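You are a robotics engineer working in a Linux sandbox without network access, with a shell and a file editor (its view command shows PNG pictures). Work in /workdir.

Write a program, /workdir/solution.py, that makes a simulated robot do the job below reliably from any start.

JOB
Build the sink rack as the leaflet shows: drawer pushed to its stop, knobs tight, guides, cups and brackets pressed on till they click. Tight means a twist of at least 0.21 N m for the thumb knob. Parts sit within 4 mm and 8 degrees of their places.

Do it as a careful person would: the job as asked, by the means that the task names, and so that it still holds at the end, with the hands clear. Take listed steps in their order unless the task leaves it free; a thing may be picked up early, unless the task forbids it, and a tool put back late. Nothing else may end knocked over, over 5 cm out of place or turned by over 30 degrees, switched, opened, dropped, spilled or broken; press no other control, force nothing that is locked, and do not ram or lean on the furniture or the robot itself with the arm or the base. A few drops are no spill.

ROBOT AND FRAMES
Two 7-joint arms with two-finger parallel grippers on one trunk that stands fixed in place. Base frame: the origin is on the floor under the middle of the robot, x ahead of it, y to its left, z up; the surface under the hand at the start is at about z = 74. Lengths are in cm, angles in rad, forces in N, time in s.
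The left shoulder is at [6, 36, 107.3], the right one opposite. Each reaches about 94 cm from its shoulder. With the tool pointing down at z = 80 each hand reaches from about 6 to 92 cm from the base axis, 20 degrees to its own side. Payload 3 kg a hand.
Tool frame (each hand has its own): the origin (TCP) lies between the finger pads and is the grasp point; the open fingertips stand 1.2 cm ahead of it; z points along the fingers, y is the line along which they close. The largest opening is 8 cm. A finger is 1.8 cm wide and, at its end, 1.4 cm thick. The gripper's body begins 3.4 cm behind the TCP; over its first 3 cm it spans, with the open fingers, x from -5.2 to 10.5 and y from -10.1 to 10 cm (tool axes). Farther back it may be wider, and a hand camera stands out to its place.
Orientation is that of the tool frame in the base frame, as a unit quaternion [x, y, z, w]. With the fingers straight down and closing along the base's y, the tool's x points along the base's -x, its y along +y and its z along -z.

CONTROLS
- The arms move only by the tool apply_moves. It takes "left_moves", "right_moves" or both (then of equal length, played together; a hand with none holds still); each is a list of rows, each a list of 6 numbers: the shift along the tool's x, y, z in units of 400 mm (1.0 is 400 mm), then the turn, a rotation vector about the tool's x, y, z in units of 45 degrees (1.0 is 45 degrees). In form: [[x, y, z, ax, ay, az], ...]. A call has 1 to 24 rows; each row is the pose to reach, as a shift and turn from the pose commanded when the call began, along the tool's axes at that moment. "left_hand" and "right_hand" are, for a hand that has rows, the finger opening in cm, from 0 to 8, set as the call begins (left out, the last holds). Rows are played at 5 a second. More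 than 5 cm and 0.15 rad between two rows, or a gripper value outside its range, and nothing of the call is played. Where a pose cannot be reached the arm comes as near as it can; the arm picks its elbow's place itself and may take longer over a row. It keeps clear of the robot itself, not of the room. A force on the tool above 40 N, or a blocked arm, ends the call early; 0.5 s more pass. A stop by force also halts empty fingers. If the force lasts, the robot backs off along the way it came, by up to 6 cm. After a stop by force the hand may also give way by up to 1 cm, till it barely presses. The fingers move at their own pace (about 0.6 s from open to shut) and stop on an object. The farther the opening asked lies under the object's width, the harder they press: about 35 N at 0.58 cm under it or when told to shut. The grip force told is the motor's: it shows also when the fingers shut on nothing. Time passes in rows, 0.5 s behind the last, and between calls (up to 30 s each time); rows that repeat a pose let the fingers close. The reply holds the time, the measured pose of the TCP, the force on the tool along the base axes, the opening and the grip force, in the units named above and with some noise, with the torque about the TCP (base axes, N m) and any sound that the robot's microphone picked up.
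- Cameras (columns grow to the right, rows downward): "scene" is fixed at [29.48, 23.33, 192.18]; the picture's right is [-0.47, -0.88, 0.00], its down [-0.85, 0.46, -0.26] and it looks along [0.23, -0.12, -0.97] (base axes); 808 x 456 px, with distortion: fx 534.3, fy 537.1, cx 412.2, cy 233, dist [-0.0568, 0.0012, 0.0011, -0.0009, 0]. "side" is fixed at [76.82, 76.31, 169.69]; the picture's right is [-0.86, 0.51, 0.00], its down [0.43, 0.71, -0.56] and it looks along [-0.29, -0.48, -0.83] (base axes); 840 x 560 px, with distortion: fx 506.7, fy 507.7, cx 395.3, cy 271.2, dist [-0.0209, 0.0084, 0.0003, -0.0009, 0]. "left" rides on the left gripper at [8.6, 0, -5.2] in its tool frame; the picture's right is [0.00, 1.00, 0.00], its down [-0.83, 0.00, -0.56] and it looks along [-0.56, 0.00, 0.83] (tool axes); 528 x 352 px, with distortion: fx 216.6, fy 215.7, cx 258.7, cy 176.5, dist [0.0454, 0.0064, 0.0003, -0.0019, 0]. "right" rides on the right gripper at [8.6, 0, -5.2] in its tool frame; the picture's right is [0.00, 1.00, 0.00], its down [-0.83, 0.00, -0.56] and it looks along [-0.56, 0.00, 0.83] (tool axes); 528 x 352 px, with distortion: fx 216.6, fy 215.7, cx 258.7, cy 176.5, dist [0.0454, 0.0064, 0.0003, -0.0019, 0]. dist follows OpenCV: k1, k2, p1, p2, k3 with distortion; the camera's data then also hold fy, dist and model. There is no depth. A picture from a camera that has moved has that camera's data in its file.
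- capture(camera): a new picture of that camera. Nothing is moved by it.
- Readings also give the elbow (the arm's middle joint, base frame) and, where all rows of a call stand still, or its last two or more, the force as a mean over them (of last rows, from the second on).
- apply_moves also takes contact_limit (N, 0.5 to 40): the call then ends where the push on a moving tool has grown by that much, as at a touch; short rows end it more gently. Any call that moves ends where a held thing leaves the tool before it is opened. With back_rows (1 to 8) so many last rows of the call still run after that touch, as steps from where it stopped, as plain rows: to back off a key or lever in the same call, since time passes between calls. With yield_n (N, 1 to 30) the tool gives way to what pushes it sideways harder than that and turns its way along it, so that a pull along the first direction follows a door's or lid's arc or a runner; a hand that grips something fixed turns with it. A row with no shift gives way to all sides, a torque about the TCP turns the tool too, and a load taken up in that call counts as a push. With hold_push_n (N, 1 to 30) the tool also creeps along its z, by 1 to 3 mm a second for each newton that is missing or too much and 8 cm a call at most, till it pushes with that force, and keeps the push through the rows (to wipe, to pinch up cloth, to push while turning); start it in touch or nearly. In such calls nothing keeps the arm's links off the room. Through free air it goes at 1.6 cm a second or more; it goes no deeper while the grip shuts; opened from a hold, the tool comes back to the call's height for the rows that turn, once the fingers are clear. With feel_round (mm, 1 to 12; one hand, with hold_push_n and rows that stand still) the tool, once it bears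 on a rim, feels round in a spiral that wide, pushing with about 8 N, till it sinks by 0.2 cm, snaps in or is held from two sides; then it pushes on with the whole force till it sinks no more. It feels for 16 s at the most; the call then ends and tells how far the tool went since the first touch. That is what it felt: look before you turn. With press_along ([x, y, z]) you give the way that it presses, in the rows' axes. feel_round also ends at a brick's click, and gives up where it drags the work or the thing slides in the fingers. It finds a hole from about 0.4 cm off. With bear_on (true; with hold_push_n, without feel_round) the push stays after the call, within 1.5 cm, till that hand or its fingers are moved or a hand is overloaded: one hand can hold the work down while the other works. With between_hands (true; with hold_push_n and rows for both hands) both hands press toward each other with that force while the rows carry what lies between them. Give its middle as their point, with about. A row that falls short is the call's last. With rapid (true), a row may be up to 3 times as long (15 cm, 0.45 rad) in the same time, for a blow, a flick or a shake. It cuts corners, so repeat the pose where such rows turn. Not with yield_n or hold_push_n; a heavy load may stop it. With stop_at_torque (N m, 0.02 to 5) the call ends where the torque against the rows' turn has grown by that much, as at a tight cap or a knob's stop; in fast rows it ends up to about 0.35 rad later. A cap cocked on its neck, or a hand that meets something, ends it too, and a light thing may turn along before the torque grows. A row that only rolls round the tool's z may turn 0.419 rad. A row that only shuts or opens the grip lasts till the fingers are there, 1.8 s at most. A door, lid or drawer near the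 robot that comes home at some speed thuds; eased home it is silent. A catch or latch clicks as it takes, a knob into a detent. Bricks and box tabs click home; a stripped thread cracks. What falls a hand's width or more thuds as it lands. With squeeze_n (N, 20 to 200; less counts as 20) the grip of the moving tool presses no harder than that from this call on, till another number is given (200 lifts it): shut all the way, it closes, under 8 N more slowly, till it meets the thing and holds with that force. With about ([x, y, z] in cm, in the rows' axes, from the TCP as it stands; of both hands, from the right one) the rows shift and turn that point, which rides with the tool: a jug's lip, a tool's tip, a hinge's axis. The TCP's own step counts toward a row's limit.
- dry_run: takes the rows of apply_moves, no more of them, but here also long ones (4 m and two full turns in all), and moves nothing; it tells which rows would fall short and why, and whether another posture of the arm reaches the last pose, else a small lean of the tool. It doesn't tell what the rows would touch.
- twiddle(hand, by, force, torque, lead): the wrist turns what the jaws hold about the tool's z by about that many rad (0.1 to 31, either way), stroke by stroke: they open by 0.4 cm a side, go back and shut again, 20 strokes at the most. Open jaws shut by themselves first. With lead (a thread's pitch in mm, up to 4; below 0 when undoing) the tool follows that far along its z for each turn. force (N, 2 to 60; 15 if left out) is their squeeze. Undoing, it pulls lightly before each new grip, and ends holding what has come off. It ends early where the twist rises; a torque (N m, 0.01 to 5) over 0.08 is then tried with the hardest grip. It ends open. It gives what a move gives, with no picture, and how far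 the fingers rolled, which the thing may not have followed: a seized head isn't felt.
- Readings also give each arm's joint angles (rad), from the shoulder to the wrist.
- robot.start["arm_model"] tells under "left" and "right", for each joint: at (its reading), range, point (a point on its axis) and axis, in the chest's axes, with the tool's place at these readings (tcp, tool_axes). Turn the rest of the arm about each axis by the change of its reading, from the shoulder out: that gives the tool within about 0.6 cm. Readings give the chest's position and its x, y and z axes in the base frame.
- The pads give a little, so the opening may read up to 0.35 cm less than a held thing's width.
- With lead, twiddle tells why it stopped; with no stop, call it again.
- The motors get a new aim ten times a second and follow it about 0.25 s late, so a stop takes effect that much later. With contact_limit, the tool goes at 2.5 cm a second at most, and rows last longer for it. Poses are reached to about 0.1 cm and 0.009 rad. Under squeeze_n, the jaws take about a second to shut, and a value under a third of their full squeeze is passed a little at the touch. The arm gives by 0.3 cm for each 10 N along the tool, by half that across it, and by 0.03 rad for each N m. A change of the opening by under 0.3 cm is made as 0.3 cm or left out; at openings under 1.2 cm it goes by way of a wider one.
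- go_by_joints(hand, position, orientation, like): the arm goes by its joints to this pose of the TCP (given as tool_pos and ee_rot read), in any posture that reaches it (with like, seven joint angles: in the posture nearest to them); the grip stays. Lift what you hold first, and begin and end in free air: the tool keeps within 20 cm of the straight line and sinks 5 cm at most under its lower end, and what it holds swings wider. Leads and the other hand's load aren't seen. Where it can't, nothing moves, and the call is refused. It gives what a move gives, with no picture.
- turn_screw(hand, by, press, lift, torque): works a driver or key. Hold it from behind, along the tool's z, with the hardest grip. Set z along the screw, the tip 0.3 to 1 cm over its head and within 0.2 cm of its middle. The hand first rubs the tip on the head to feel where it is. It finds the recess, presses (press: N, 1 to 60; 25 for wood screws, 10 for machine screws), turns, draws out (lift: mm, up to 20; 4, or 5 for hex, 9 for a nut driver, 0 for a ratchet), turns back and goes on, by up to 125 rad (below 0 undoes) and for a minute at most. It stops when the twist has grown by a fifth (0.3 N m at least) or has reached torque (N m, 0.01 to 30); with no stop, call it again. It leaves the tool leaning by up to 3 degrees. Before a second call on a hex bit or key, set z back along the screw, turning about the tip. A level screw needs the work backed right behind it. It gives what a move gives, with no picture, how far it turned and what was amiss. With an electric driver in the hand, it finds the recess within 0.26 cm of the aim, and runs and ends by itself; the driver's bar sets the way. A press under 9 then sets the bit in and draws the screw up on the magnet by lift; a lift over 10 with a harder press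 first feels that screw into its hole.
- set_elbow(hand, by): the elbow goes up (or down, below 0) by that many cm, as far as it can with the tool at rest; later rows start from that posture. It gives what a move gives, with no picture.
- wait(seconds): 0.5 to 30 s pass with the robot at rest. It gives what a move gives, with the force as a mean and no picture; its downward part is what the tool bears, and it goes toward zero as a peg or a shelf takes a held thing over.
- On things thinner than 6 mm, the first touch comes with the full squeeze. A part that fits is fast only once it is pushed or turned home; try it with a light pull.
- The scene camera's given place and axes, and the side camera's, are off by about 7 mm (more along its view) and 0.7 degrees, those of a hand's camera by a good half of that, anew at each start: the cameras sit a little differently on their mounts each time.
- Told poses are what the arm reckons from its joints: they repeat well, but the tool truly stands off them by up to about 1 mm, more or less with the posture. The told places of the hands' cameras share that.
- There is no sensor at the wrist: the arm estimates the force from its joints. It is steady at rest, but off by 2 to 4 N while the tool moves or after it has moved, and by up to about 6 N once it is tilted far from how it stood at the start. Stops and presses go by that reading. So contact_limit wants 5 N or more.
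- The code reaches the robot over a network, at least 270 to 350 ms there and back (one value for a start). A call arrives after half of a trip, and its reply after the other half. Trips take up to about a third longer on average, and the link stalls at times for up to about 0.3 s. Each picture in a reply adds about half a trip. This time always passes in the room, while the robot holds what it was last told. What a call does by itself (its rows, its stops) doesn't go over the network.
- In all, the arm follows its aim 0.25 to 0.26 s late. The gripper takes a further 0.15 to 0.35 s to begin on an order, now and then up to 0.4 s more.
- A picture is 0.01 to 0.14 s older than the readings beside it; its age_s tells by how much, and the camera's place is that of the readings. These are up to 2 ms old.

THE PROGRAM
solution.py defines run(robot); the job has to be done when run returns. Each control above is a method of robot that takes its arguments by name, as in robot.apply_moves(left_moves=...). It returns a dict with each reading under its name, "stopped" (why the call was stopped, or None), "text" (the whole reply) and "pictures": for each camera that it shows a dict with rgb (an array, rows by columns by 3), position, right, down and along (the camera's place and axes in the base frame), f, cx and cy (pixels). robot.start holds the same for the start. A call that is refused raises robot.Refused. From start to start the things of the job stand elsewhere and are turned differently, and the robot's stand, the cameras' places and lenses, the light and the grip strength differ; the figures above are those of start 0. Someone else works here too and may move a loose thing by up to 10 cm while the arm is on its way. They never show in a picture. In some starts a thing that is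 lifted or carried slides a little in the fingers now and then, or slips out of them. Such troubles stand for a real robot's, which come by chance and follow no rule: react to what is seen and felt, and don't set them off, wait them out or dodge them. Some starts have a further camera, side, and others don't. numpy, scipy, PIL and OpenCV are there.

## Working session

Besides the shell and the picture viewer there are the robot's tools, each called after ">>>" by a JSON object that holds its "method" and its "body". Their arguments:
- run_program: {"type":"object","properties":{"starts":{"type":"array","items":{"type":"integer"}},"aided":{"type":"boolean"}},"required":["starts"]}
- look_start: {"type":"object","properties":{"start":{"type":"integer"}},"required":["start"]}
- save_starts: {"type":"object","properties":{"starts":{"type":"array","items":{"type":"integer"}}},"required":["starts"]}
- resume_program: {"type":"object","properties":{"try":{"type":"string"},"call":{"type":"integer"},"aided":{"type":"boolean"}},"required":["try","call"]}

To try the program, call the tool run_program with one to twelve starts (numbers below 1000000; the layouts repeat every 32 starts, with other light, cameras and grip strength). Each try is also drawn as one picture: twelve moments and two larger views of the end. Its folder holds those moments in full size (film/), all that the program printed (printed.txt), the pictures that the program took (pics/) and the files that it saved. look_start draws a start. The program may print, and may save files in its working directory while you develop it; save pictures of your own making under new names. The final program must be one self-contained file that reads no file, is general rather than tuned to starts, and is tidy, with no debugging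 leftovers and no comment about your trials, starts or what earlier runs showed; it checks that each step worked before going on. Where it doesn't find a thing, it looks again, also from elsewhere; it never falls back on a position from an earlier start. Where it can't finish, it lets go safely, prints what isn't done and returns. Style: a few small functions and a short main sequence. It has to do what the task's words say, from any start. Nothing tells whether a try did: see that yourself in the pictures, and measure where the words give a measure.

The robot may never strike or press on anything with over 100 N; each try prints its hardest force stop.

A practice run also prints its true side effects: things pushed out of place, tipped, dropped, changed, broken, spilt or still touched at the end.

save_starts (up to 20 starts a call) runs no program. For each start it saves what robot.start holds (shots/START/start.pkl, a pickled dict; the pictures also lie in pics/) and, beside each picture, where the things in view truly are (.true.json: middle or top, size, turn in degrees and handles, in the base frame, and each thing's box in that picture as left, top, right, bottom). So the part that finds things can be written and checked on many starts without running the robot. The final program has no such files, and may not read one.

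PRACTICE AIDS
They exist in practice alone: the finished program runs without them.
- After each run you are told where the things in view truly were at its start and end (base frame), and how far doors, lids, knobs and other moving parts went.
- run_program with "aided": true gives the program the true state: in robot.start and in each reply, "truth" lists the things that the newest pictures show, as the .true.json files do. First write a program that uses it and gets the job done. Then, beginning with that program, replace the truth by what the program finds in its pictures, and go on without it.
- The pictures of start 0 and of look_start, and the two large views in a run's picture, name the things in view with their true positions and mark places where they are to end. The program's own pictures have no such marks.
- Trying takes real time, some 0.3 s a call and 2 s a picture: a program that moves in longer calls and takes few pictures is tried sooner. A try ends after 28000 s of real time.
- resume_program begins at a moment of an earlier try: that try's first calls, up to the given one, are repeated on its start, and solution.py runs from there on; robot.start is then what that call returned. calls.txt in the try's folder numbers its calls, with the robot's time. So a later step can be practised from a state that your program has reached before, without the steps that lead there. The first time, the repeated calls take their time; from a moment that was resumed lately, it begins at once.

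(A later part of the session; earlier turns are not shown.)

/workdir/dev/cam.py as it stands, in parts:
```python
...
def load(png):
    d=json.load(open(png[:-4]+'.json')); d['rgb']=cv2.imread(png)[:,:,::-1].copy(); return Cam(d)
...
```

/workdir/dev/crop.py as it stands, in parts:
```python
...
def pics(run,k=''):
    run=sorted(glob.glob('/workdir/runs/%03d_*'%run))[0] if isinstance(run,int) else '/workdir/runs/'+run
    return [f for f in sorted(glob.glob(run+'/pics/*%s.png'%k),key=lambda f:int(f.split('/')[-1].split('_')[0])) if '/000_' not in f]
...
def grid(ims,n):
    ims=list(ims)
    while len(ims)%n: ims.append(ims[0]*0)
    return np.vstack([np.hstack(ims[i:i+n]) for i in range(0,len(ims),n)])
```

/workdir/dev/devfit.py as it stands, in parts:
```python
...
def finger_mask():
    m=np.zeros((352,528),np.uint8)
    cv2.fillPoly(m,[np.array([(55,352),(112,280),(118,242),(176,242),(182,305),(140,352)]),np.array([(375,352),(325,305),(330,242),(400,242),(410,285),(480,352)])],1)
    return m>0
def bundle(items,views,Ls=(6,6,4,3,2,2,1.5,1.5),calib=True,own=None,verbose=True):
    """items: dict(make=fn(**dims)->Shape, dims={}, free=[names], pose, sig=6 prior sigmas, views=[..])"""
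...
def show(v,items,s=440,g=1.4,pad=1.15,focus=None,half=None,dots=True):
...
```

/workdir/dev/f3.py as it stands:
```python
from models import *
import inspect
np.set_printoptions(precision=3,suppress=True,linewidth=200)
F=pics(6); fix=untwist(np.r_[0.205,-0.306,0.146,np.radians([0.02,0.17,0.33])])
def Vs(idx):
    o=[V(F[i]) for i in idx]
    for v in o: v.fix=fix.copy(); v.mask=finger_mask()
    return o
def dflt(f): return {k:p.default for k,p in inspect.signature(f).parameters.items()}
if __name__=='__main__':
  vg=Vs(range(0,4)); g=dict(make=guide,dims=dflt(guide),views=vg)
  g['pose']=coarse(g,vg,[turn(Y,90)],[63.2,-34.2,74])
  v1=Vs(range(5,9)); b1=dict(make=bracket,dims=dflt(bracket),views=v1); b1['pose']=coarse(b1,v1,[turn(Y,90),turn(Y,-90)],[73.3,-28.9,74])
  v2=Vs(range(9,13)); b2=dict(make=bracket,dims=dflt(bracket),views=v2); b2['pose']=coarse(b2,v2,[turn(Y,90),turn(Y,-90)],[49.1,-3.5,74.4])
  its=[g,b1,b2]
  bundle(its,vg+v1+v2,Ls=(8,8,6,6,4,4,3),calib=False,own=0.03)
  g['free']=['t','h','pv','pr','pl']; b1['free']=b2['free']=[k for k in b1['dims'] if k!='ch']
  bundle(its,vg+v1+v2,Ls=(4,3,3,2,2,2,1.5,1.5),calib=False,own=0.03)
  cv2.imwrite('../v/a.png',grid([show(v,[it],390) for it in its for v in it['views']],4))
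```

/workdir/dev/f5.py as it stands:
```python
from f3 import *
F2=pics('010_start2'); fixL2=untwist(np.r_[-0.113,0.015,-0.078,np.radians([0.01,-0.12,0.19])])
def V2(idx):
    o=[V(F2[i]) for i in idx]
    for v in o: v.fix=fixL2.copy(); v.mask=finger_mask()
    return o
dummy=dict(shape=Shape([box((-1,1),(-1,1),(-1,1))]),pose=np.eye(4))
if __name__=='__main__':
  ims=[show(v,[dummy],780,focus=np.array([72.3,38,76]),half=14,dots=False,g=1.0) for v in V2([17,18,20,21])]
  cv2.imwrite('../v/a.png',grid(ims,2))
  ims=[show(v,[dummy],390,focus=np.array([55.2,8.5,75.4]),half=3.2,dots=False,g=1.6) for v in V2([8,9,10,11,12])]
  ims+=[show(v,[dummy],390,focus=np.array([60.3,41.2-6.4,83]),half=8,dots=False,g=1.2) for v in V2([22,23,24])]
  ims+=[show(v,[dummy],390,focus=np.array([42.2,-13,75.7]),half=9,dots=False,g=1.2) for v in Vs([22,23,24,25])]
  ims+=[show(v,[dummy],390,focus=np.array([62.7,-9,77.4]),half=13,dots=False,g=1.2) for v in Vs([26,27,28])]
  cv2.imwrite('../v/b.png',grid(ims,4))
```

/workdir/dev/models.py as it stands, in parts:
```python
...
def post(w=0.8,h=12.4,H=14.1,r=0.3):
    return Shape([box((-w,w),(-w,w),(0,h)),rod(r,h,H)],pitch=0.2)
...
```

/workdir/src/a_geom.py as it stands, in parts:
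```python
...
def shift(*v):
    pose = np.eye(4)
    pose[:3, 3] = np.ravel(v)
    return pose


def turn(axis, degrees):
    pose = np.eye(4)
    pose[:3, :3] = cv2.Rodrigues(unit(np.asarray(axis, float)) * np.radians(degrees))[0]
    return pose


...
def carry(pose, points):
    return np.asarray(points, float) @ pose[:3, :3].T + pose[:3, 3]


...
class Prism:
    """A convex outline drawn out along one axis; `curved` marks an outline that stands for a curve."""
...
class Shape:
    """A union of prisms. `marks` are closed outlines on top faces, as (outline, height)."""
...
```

View /workdir/v/a.png

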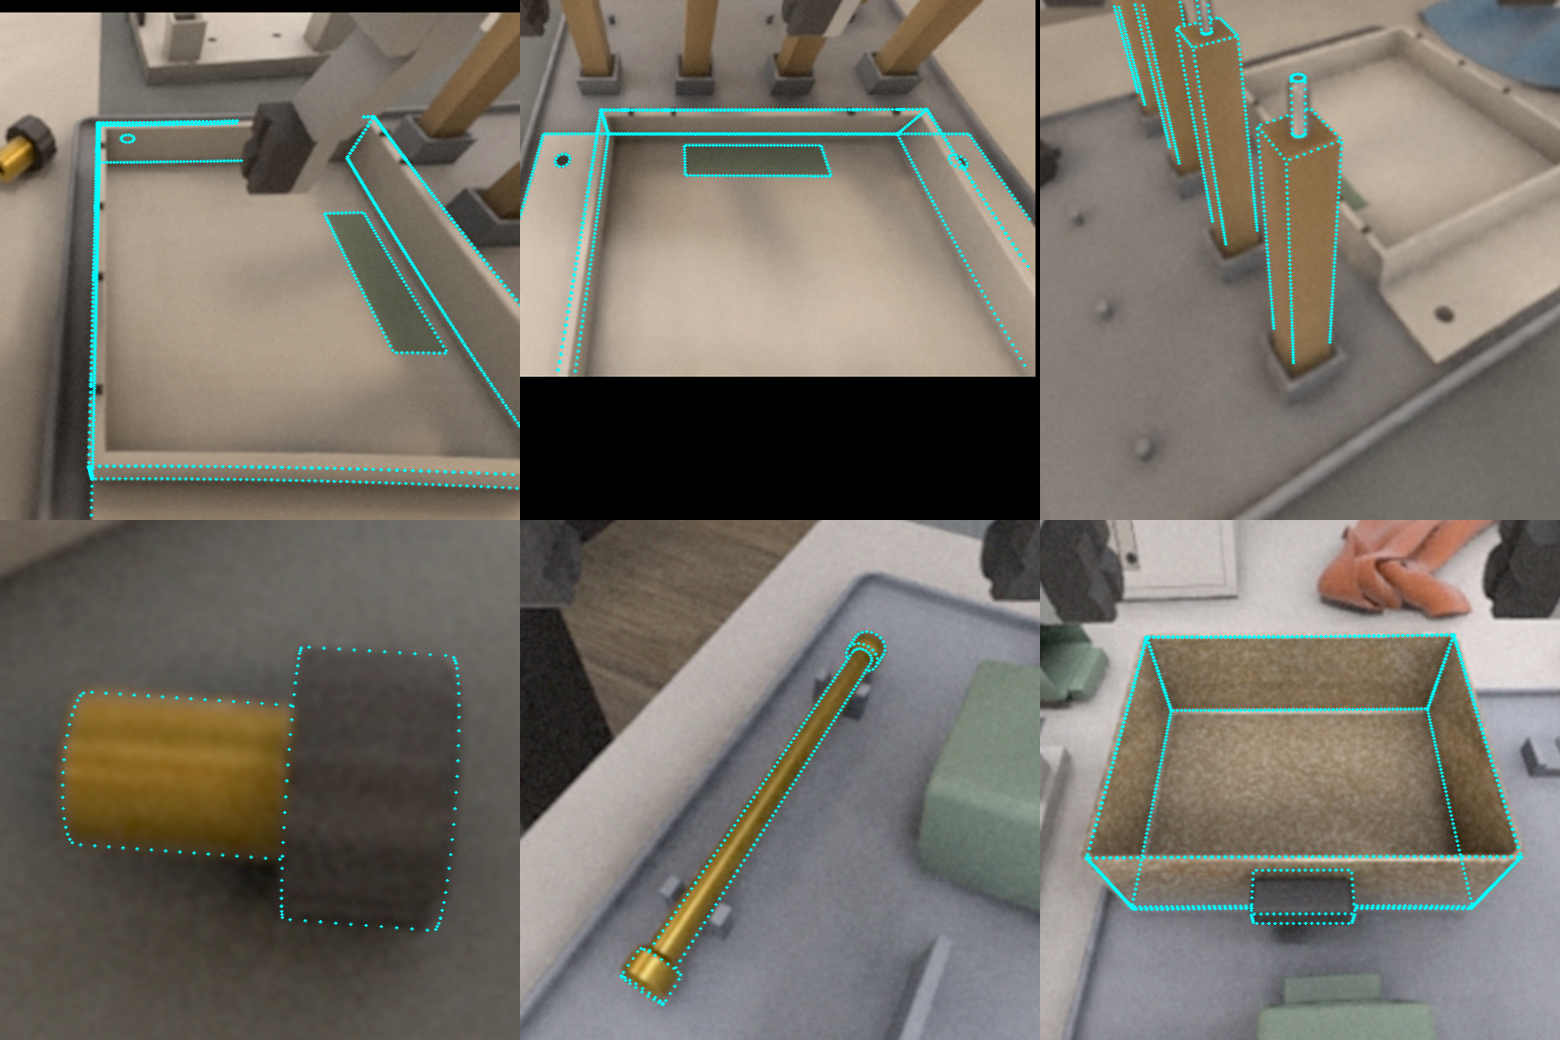

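View /workdir/v/c.png

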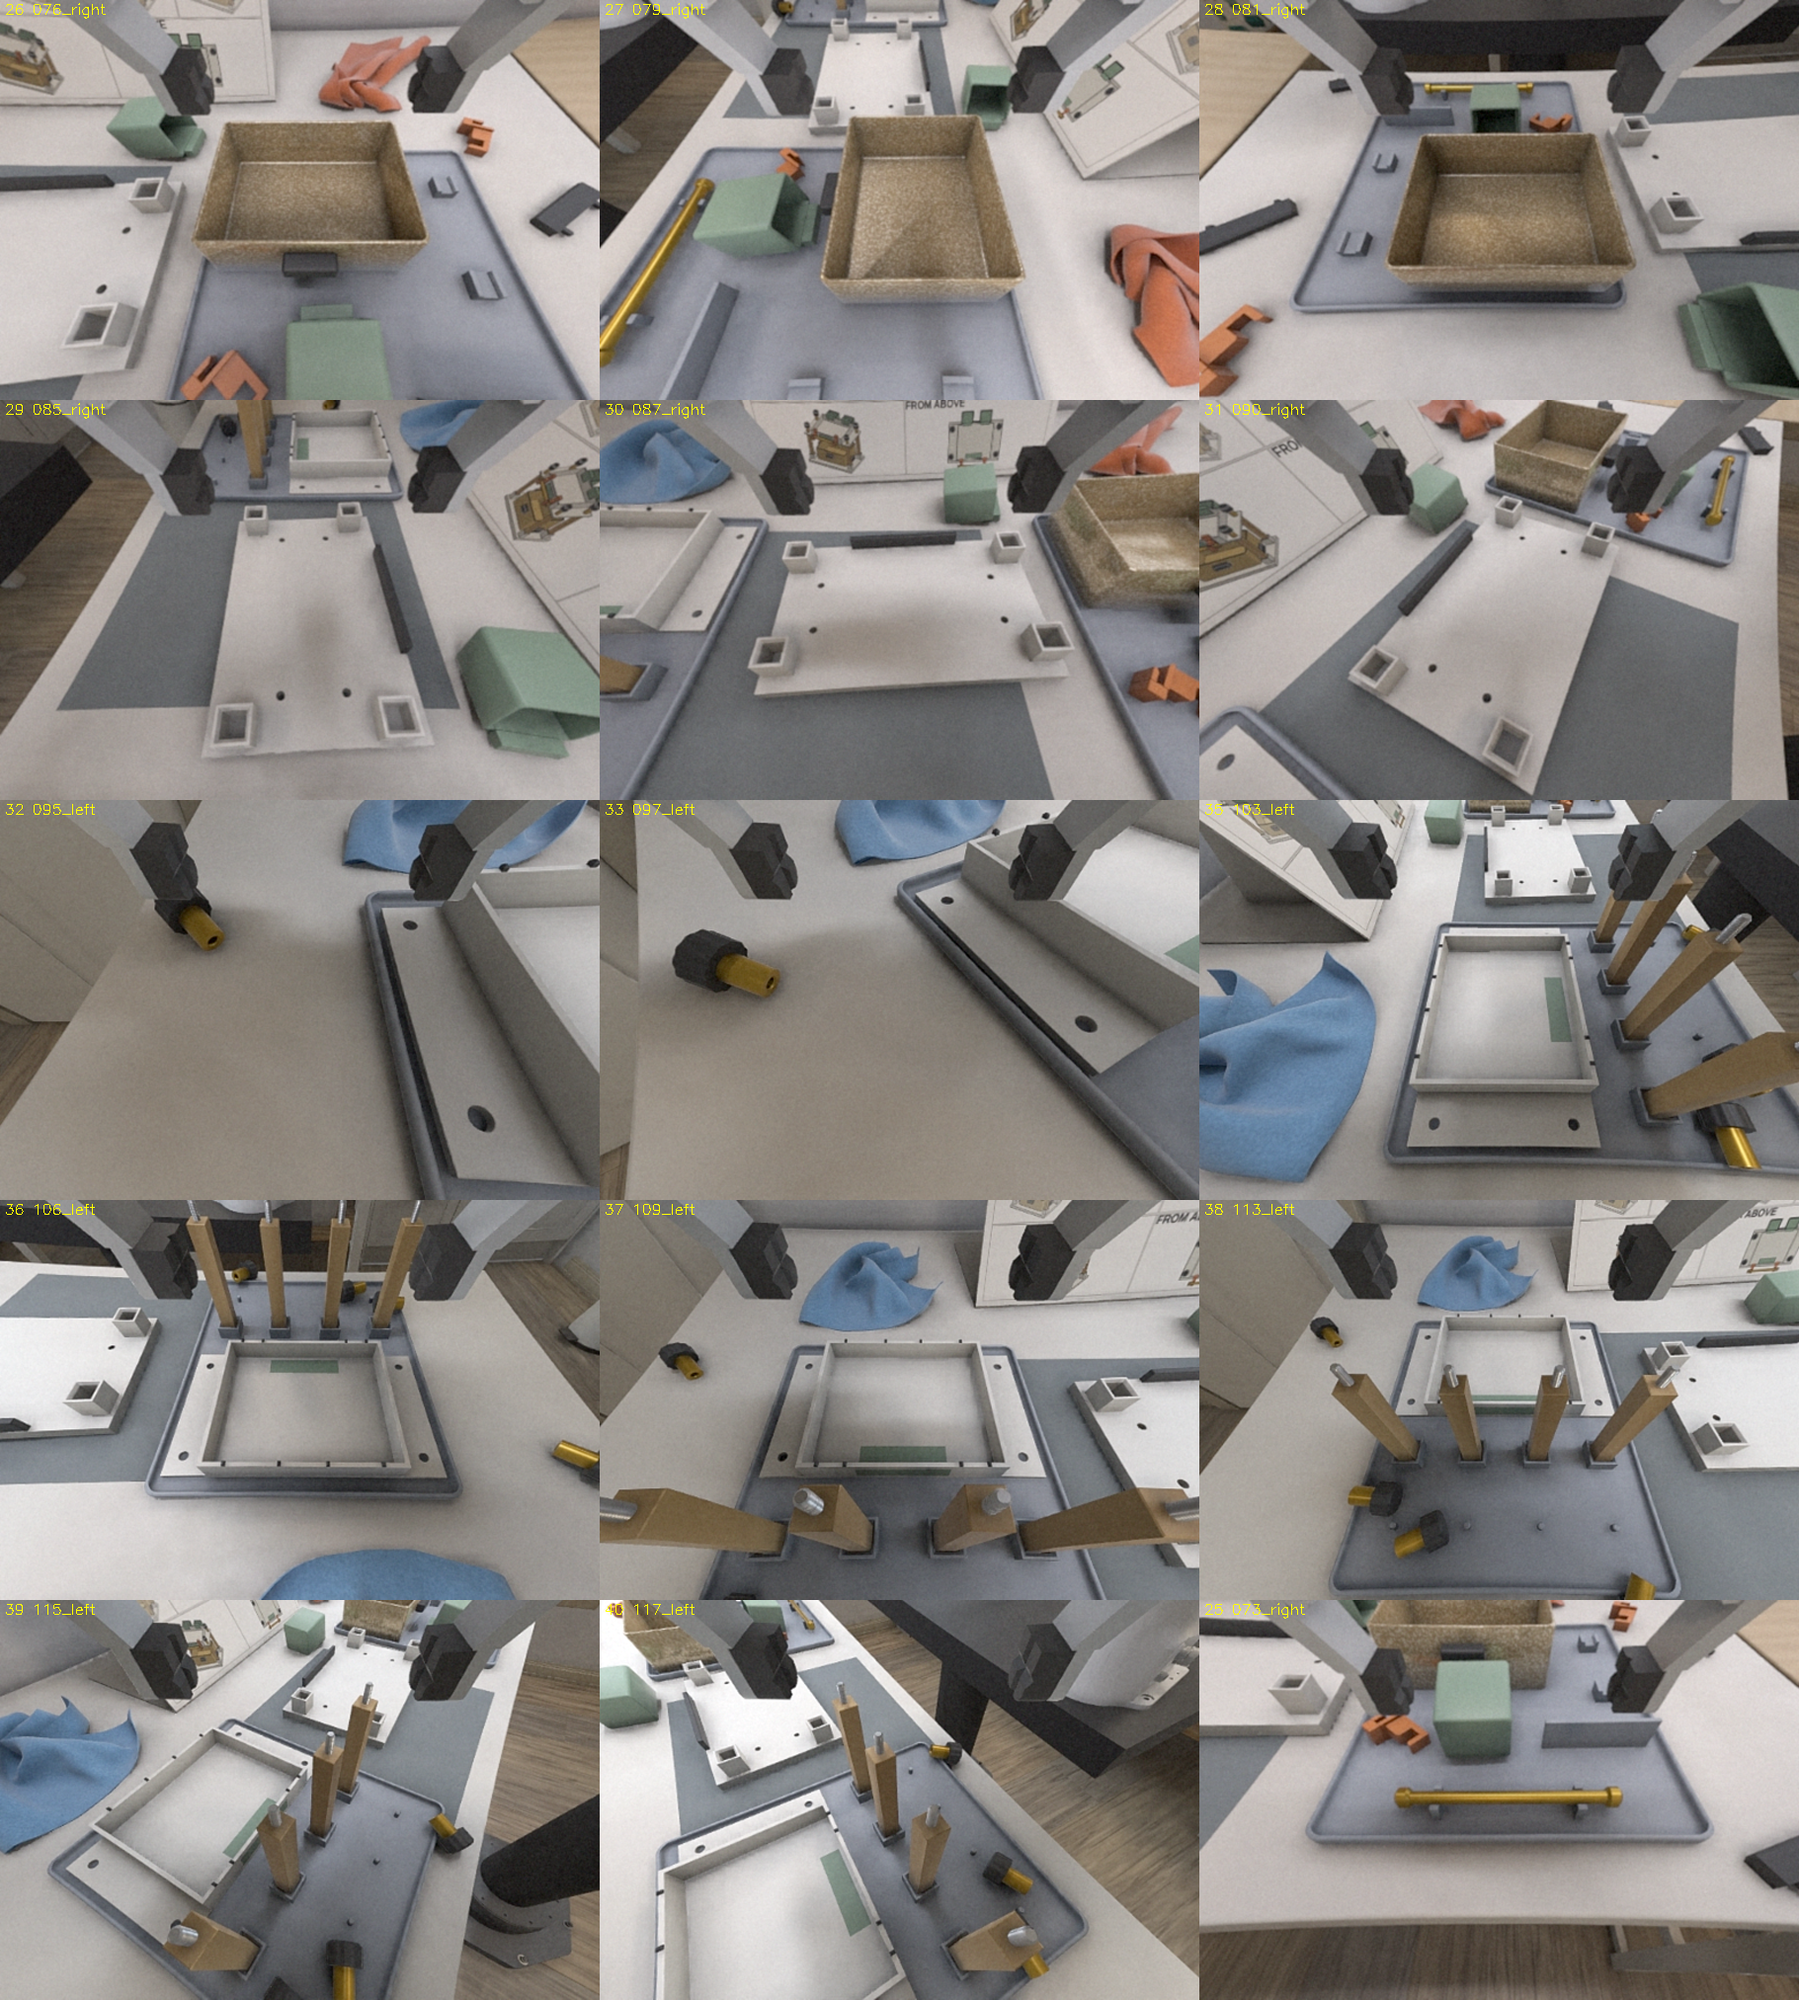

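```bash
cd /workdir/dev; sed -i '/v\/b.png/d' f6.py; cat >> f6.py <<'E'
vb=Vs((29,30,31,9,13,14,15,16,18,26,28))
b=dict(make=base,dims=d,pose=shift(57.7,16.5,74)@turn(Z,-87),views=vb,sig=[.05,.05,.01,.001,.001,.01],mw=5)
bundle([b],vb,Ls=(4,3,2),calib=False,own=0.03)
b['free']=['su','sv','sy','oy','hu','hv','s0','st','sl','W']; bundle([b],vb,Ls=(4,3,3,2,2),calib=False,own=0.03)
vs=[V(F[i]) for i in range(35,41)]
for v in vs: v.mask=finger_mask()
s=dict(make=shelf,dims=s['dims'],views=vs,pose=shift(62.31,48.05,74.4)@turn(Z,-90),sig=[.03,.03,.01,.001,.001,.002],mw=5,occ=[(post(),shift(50.3,48.05+y,74.4)) for y in (-9.6,-3.2,3.2,9.6)])
ps=[dict(make=post,dims=dflt(post),views=vs,pose=shift(50.3,48.05+y,74.4)@turn(Z,-90),sig=[.03,.03,.02,.01,.01,.02]) for y in (-9.6,-3.2,3.2,9.6)]
bundle([s]+ps,vs,Ls=(8,8,6,6,4,4,3,2),own=0.03)
s['free']=['t','wl','H','hu','hv','hr','b0','b1','c0','c1','lu','l0','l1']
bundle([s]+ps,vs,Ls=(2,2,1.5,1.5),own=0.03)
E
python f6.py
```

```text
rms 0.228
left [-0.113  0.015 -0.078] [ 0.01 -0.12  0.19]
shelf [72.3  38.08 74.42] [-89.98   0.01  -0.02] {'L': 12.5, 'W': 7.3, 't': 0.297, 'H': 3.186, 'wl': 8.672, 'wt': 0.4, 'ww': 7.3, 'hu': 10.991, 'hv': 5.493, 'hr': 0.418, 'b0': 5.051, 'b1': 7.245, 'c0': 1.63, 'c1': 5.982, 'tw': 0.15, 'lu': 3.984, 'l0': 4.499, 'l1': 6.463}
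rms 0.163
left [-0.113  0.015 -0.078] [ 0.01 -0.12  0.19]
shelf [72.29 38.08 74.4 ] [-89.99   0.03  -0.01] {'L': 12.5, 'W': 7.3, 't': 0.333, 'H': 3.224, 'wl': 8.639, 'wt': 0.39, 'ww': 7.295, 'hu': 10.992, 'hv': 5.491, 'hr': 0.417, 'b0': 5.059, 'b1': 7.237, 'c0': 1.635, 'c1': 5.979, 'tw': 0.15, 'lu': 3.988, 'l0': 4.5, 'l1': 6.464}
rms 0.296
left [-0.113  0.015 -0.078] [ 0.01 -0.12  0.19]
base [68.96  5.52 74.  ] [-85.41   0.04   0.18] {'t': 1.2, 'su': 11.0, 'sv': 5.5, 'so': 1.2, 'si': 0.9, 'sh': 3.8, 'hu': 8.9, 'hv': 2.6, 'hr': 0.33, 'L': 12.6, 'W': 8.1, 's0': 7.55, 's1': 8.1, 'sl': 6.0, 'st': 2.7, 'oy': -0.1, 'sy': -0.1}
rms 0.246
left [-0.113  0.015 -0.078] [ 0.01 -0.12  0.19]
base [68.94  5.52 74.  ] [-85.46   0.07   0.14] {'t': 1.2, 'su': 10.997, 'sv': 5.497, 'so': 1.2, 'si': 0.9, 'sh': 3.8, 'hu': 8.892, 'hv': 2.594, 'hr': 0.33, 'L': 12.6, 'W': 8.085, 's0': 7.537, 's1': 8.1, 'sl': 5.943, 'st': 2.72, 'oy': -0.098, 'sy': -0.097}
rms 0.149
left [-0.113  0.015 -0.078] [ 0.01 -0.12  0.19]
base [68.94  5.52 74.02] [-85.46   0.07   0.1 ] {'t': 1.147, 'su': 10.999, 'sv': 5.501, 'so': 1.21, 'si': 0.898, 'sh': 3.738, 'hu': 8.894, 'hv': 2.595, 'hr': 0.33, 'L': 12.6, 'W': 8.092, 's0': 7.54, 's1': 8.1, 'sl': 5.941, 'st': 2.677, 'oy': -0.097, 'sy': -0.093}
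rms 0.319
right [ 0.205 -0.306  0.146] [0.02 0.17 0.33]
base [57.61 16.5  74.02] [-86.94   0.    -0.02] {'t': 1.2, 'su': 11.0, 'sv': 5.5, 'so': 1.2, 'si': 0.9, 'sh': 3.8, 'hu': 8.9, 'hv': 2.6, 'hr': 0.33, 'L': 12.6, 'W': 8.1, 's0': 7.55, 's1': 8.1, 'sl': 6.0, 'st': 2.7, 'oy': -0.1, 'sy': -0.1}
rms 0.284
right [ 0.205 -0.306  0.146] [0.02 0.17 0.33]
base [57.6  16.5  74.02] [-86.95  -0.02   0.05] {'t': 1.2, 'su': 11.007, 'sv': 5.51, 'so': 1.2, 'si': 0.9, 'sh': 3.8, 'hu': 8.902, 'hv': 2.604, 'hr': 0.33, 'L': 12.6, 'W': 8.105, 's0': 7.542, 's1': 8.1, 'sl': 5.935, 'st': 2.731, 'oy': -0.101, 'sy': -0.095}
rms 0.33
left [-0.007 -0.01   0.456] [ 0.5  -0.22 -0.01]
shelf [62.31 48.03 74.51] [-90.18   1.02  -0.23] {'L': 12.5, 'W': 7.3, 't': 0.333, 'H': 3.224, 'wl': 8.639, 'wt': 0.39, 'ww': 7.295, 'hu': 10.992, 'hv': 5.491, 'hr': 0.417, 'b0': 5.059, 'b1': 7.237, 'c0': 1.635, 'c1': 5.979, 'tw': 0.15, 'lu': 3.988, 'l0': 4.5, 'l1': 6.464}
post [50.3  38.35 74.27] [-86.06  -0.3   -0.19] {'w': 0.8, 'h': 12.4, 'H': 14.1, 'r': 0.3}
post [50.24 44.78 74.32] [-90.28  -0.28  -0.27] {'w': 0.8, 'h': 12.4, 'H': 14.1, 'r': 0.3}
post [50.25 51.22 74.26] [-90.12   0.03  -0.33] {'w': 0.8, 'h': 12.4, 'H': 14.1, 'r': 0.3}
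post [50.28 57.66 74.3 ] [-90.32   0.35  -0.31] {'w': 0.8, 'h': 12.4, 'H': 14.1, 'r': 0.3}
rms 0.231
left [-0.058 -0.056  0.41 ] [ 0.2  -0.12 -0.05]
shelf [62.3  47.99 74.41] [-90.11   0.58  -0.03] {'L': 12.5, 'W': 7.3, 't': 0.826, 'H': 3.418, 'wl': 8.623, 'wt': 0.39, 'ww': 7.295, 'hu': 10.991, 'hv': 5.497, 'hr': 0.418, 'b0': 5.027, 'b1': 7.275, 'c0': 1.671, 'c1': 6.131, 'tw': 0.15, 'lu': 3.991, 'l0': 4.437, 'l1': 6.479}
post [50.28 38.39 74.4 ] [-89.31  -0.19  -0.05] {'w': 0.8, 'h': 12.4, 'H': 14.1, 'r': 0.3}
post [50.28 44.79 74.41] [-90.27  -0.14  -0.06] {'w': 0.8, 'h': 12.4, 'H': 14.1, 'r': 0.3}
post [50.29 51.2  74.38] [-89.83  -0.01  -0.13] {'w': 0.8, 'h': 12.4, 'H': 14.1, 'r': 0.3}
post [50.29 57.61 74.39] [-90.13   0.08  -0.16] {'w': 0.8, 'h': 12.4, 'H': 14.1, 'r': 0.3}
```

```bash
cd /workdir
python - <<'E'
import json,pickle,numpy as np
for s in range(32):
    t=json.load(open(f'shots/{s}/pics/000_scene.true.json'))['things']
    g=lambda n:[x for x in t if x['name']==n]
    b=g('rack base')[0]; d=g('rack drawer')[0]; p=np.mean([x['centre'] for x in g('rack post')],0); sh=g('rack shelf')[0]
    a=np.radians(b['yaw']); U=np.array([np.cos(a),np.sin(a)]); W=np.array([-np.sin(a),np.cos(a)])
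    st=[np.array(b['centre'][:2])+u*11*U+v*5.5*W for u in(-1,1) for v in(-1,1)]
    dl=[np.hypot(*(q-[6,36])) for q in st]; dr=[np.hypot(*(q-[6,-36])) for q in st]
    print(s,'base',b['centre'][:2],b['yaw'],'drawer',d['centre'][:2],d['yaw'],'posts',p[:2].round(1),'shelf',sh['centre'][:2],sh['yaw'],'maxL %.0f maxR %.0f best %.0f'%(max(dl),max(dr),max(np.minimum(dl,dr))))
st=pickle.load(open('shots/0/start.pkl','rb')); print(st.keys()); print(json.dumps(st['arm_model']['left']) if not hasattr(st['arm_model']['left'],'shape') else 0)
E
```

```text
0 base [57.7, 16.5] -87.0 drawer [62.7, -9.0] -90.0 posts [50.3 48. ] shelf [62.3, 48.0] -90.0 maxL 65 maxR 85 best 65
1 base [55.1, 2.6] -95.0 drawer [57.7, -24.0] -90.0 posts [45.3 33. ] shelf [57.3, 33.0] -90.0 maxL 70 maxR 74 best 60
2 base [68.9, 5.5] -85.0 drawer [72.7, -19.0] -90.0 posts [60.3 38. ] shelf [72.3, 38.0] -90.0 maxL 81 maxR 86 best 76
3 base [58.7, 8.4] -87.0 drawer [62.7, -19.0] -90.0 posts [52.  38.2] shelf [63.9, 38.9] -87.0 maxL 70 maxR 80 best 68
4 base [60.9, 12.5] -97.0 drawer [62.7, -14.0] -90.0 posts [50.3 43. ] shelf [62.3, 43.0] -90.0 maxL 69 maxR 85 best 69
5 base [70.7, -4.1] -83.0 drawer [77.7, -29.0] -90.0 posts [62.9 26.1] shelf [74.9, 26.1] -90.0 maxL 87 maxR 81 best 75
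6 base [56.2, 7.7] -78.0 drawer [57.7, -19.0] -90.0 posts [45.3 38. ] shelf [57.3, 38.0] -90.0 maxL 69 maxR 77 best 67
7 base [63.7, 8.6] -88.0 drawer [67.7, -19.0] -90.0 posts [57.2 38.1] shelf [69.2, 38.7] -87.0 maxL 74 maxR 84 best 72
8 base [69.7, 12.2] -91.0 drawer [72.7, -14.0] -90.0 posts [60.3 43. ] shelf [72.3, 43.0] -90.0 maxL 77 maxR 91 best 77
9 base [68.8, 7.5] -90.0 drawer [72.7, -19.0] -90.0 posts [60.3 38. ] shelf [72.3, 38.0] -90.0 maxL 79 maxR 87 best 76
10 base [58.3, 13.7] -88.0 drawer [60.2, -13.1] -5.0 posts [50.3 43. ] shelf [62.3, 43.0] -90.0 maxL 67 maxR 84 best 67
11 base [65.7, 5.2] -87.0 drawer [67.7, -19.0] -90.0 posts [55.3 38. ] shelf [67.3, 38.0] -90.0 maxL 78 maxR 83 best 72
12 base [55.4, -3.3] -93.0 drawer [57.7, -29.0] -90.0 posts [45.3 28. ] shelf [57.3, 28.0] -90.0 maxL 74 maxR 70 best 62
13 base [58.3, 5.4] -88.0 drawer [62.7, -19.0] -90.0 posts [52.1 38. ] shelf [64.1, 38.3] -88.0 maxL 71 maxR 78 best 66
14 base [61.0, 11.6] -81.0 drawer [62.7, -14.0] -90.0 posts [50.3 43. ] shelf [62.3, 43.0] -90.0 maxL 71 maxR 83 best 71
15 base [65.0, 10.2] -85.0 drawer [67.7, -19.0] -90.0 posts [54.5 38.9] shelf [66.5, 38.9] -90.0 maxL 75 maxR 86 best 75
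16 base [76.2, 10.7] -95.0 drawer [77.7, -14.0] -90.0 posts [67. 43.] shelf [79.0, 43.6] -87.0 maxL 83 maxR 96 best 83
17 base [68.3, 19.3] -91.0 drawer [72.7, -9.0] -90.0 posts [60.3 48. ] shelf [72.3, 48.0] -90.0 maxL 73 maxR 95 best 73
18 base [54.2, 1.3] -88.0 drawer [57.7, -24.0] -90.0 posts [45.3 33. ] shelf [57.3, 33.0] -90.0 maxL 71 maxR 72 best 60
19 base [68.5, 11.5] -90.0 drawer [72.7, -14.0] -90.0 posts [59.8 41. ] shelf [71.8, 41.2] -89.0 maxL 77 maxR 90 best 77
20 base [69.6, 12.5] -89.0 drawer [72.7, -14.0] -90.0 posts [60.3 43. ] shelf [72.3, 43.0] -90.0 maxL 77 maxR 91 best 77
21 base [74.6, 9.8] -89.0 drawer [77.7, -14.0] -90.0 posts [65.3 43. ] shelf [77.3, 43.0] -90.0 maxL 83 maxR 93 best 82
22 base [63.3, 13.6] -99.0 drawer [67.7, -14.0] -90.0 posts [55.3 43. ] shelf [67.3, 43.0] -90.0 maxL 70 maxR 88 best 70
23 base [67.8, 1.2] -94.0 drawer [72.7, -24.0] -90.0 posts [60.3 33. ] shelf [72.3, 33.0] -90.0 maxL 81 maxR 83 best 72
24 base [57.9, 14.7] -89.0 drawer [62.7, -14.0] -90.0 posts [50.3 43. ] shelf [62.3, 43.0] -90.0 maxL 66 maxR 84 best 66
25 base [65.5, 16.1] -89.0 drawer [67.7, -9.0] -90.0 posts [55.3 48. ] shelf [67.3, 48.0] -90.0 maxL 72 maxR 91 best 72
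26 base [70.4, -2.1] -88.0 drawer [72.7, -29.0] -90.0 posts [60.3 28. ] shelf [72.3, 28.0] -90.0 maxL 86 maxR 83 best 75
27 base [61.1, 16.2] -92.0 drawer [62.7, -9.0] -90.0 posts [50.3 48. ] shelf [62.3, 48.0] -90.0 maxL 68 maxR 88 best 68
28 base [74.0, 1.3] -92.0 drawer [77.7, -24.0] -90.0 posts [65.3 33. ] shelf [77.3, 33.0] -90.0 maxL 86 maxR 88 best 78
29 base [64.1, 12.9] -73.0 drawer [67.7, -14.0] -90.0 posts [53.  43.4] shelf [65.0, 43.1] -91.0 maxL 74 maxR 86 best 74
30 base [59.5, -2.8] -91.0 drawer [62.7, -29.0] -90.0 posts [50.3 28. ] shelf [62.3, 28.0] -90.0 maxL 77 maxR 74 best 65
31 base [62.6, 1.7] -93.0 drawer [64.5, -23.4] 92.0 posts [53.6 32. ] shelf [65.6, 31.0] -94.0 maxL 77 maxR 79 best 67
dict_keys(['stopped', 'text', 'clock', 'left_tool_pos', 'left_ee_rot', 'left_wrist_force', 'left_ft_torque', 'left_width', 'left_grasp_force', 'left_joint angles', 'left_elbow', 'right_tool_pos', 'right_ee_rot', 'right_wrist_force', 'right_ft_torque', 'right_width', 'right_grasp_force', 'right_joint angles', 'right_elbow', 'chest position', 'chest axes', 'pictures', 'arm_model'])
{"at": [0.0178, -0.20926, 0.02304, 2.35183, 0.00541, 0.99938, 0.037], "range": [[-2.86234, 2.86234], [-1.72788, 1.72788], [-2.86234, 2.86234], [0.10472, 3.03687], [-2.86234, 2.86234], [-0.57596, 3.12414], [-3.64774, 2.07694]], "point": [[6.0, 36.0, 0.0], [6.0, 36.0, 0.0], [-0.56, 36.12, 30.91], [7.5, 35.78, 32.62], [44.23, 34.37, 18.78], [44.23, 34.37, 18.78], [53.02, 34.04, 8.07]], "axis": [[0.0, 0.0, -1.0], [0.0178, 0.9998, 0.0], [0.2076, -0.0037, -0.9782], [0.0403, 0.9992, 0.0048], [-0.8403, 0.0313, 0.5412], [0.0373, 0.9993, 0.0002], [0.0004, -0.0002, 1.0]], "slides": [false, false, false, false, false, false, false], "tcp": [53.01, 34.04, -1.93], "tool_axes": [[-1.0, 0.0004, 0.0004],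 [0.0004, 1.0, 0.0002], [-0.0004, 0.0002, -1.0]]}
```

```bash
cd /workdir/dev; cat > f7.py <<'E'
from f3 import *
F1=pics('010_start0')
def fingers(w,tx=0.88,ty=1.4,z0=-0.65,z1=1.2,rx=1.05):
    p=[]
    for s in (-1,1):
        o=w/2
        p.append(Prism([(s*o,z1),(s*(o+0.75),z1),(s*(o+0.75),z0),(s*o,z0)],-tx,tx,0))
        p.append(Prism([(s*(o+.5),z1),(s*(o+1.2),z1),(s*(o+1.5),0.),(s*(o+2.6),-3.),(s*(o+2.6),-3.8),(s*(o+1.3),-3.4),(s*(o+.5),-0.9)],-rx,rx,0))
    return Shape(p,pitch=0.1)
M=np.eye(4); M[:3,:3]=np.array([[0,1,0],[-0.83,0,-0.56],[-0.56,0,0.83]]).T/[1,np.hypot(.83,.56),np.hypot(.83,.56)]; M[:3,3]=[8.63,0,-5.23]
ims=[]
for i,w in zip((11,12,13,15),(0,2,4,8)):
    v=V(F1[i]); v.fix=fix; tool=v.told@inv(M); it=dict(shape=fingers(w),pose=tool)
    ims.append(show(v,[it],700,focus=carry(tool,[0,0,-.5]),half=5 if w<8 else 8,g=1.8))
cv2.imwrite('../v/a.png',grid(ims,2))
E
python f7.py
```

```text
(no output)
```

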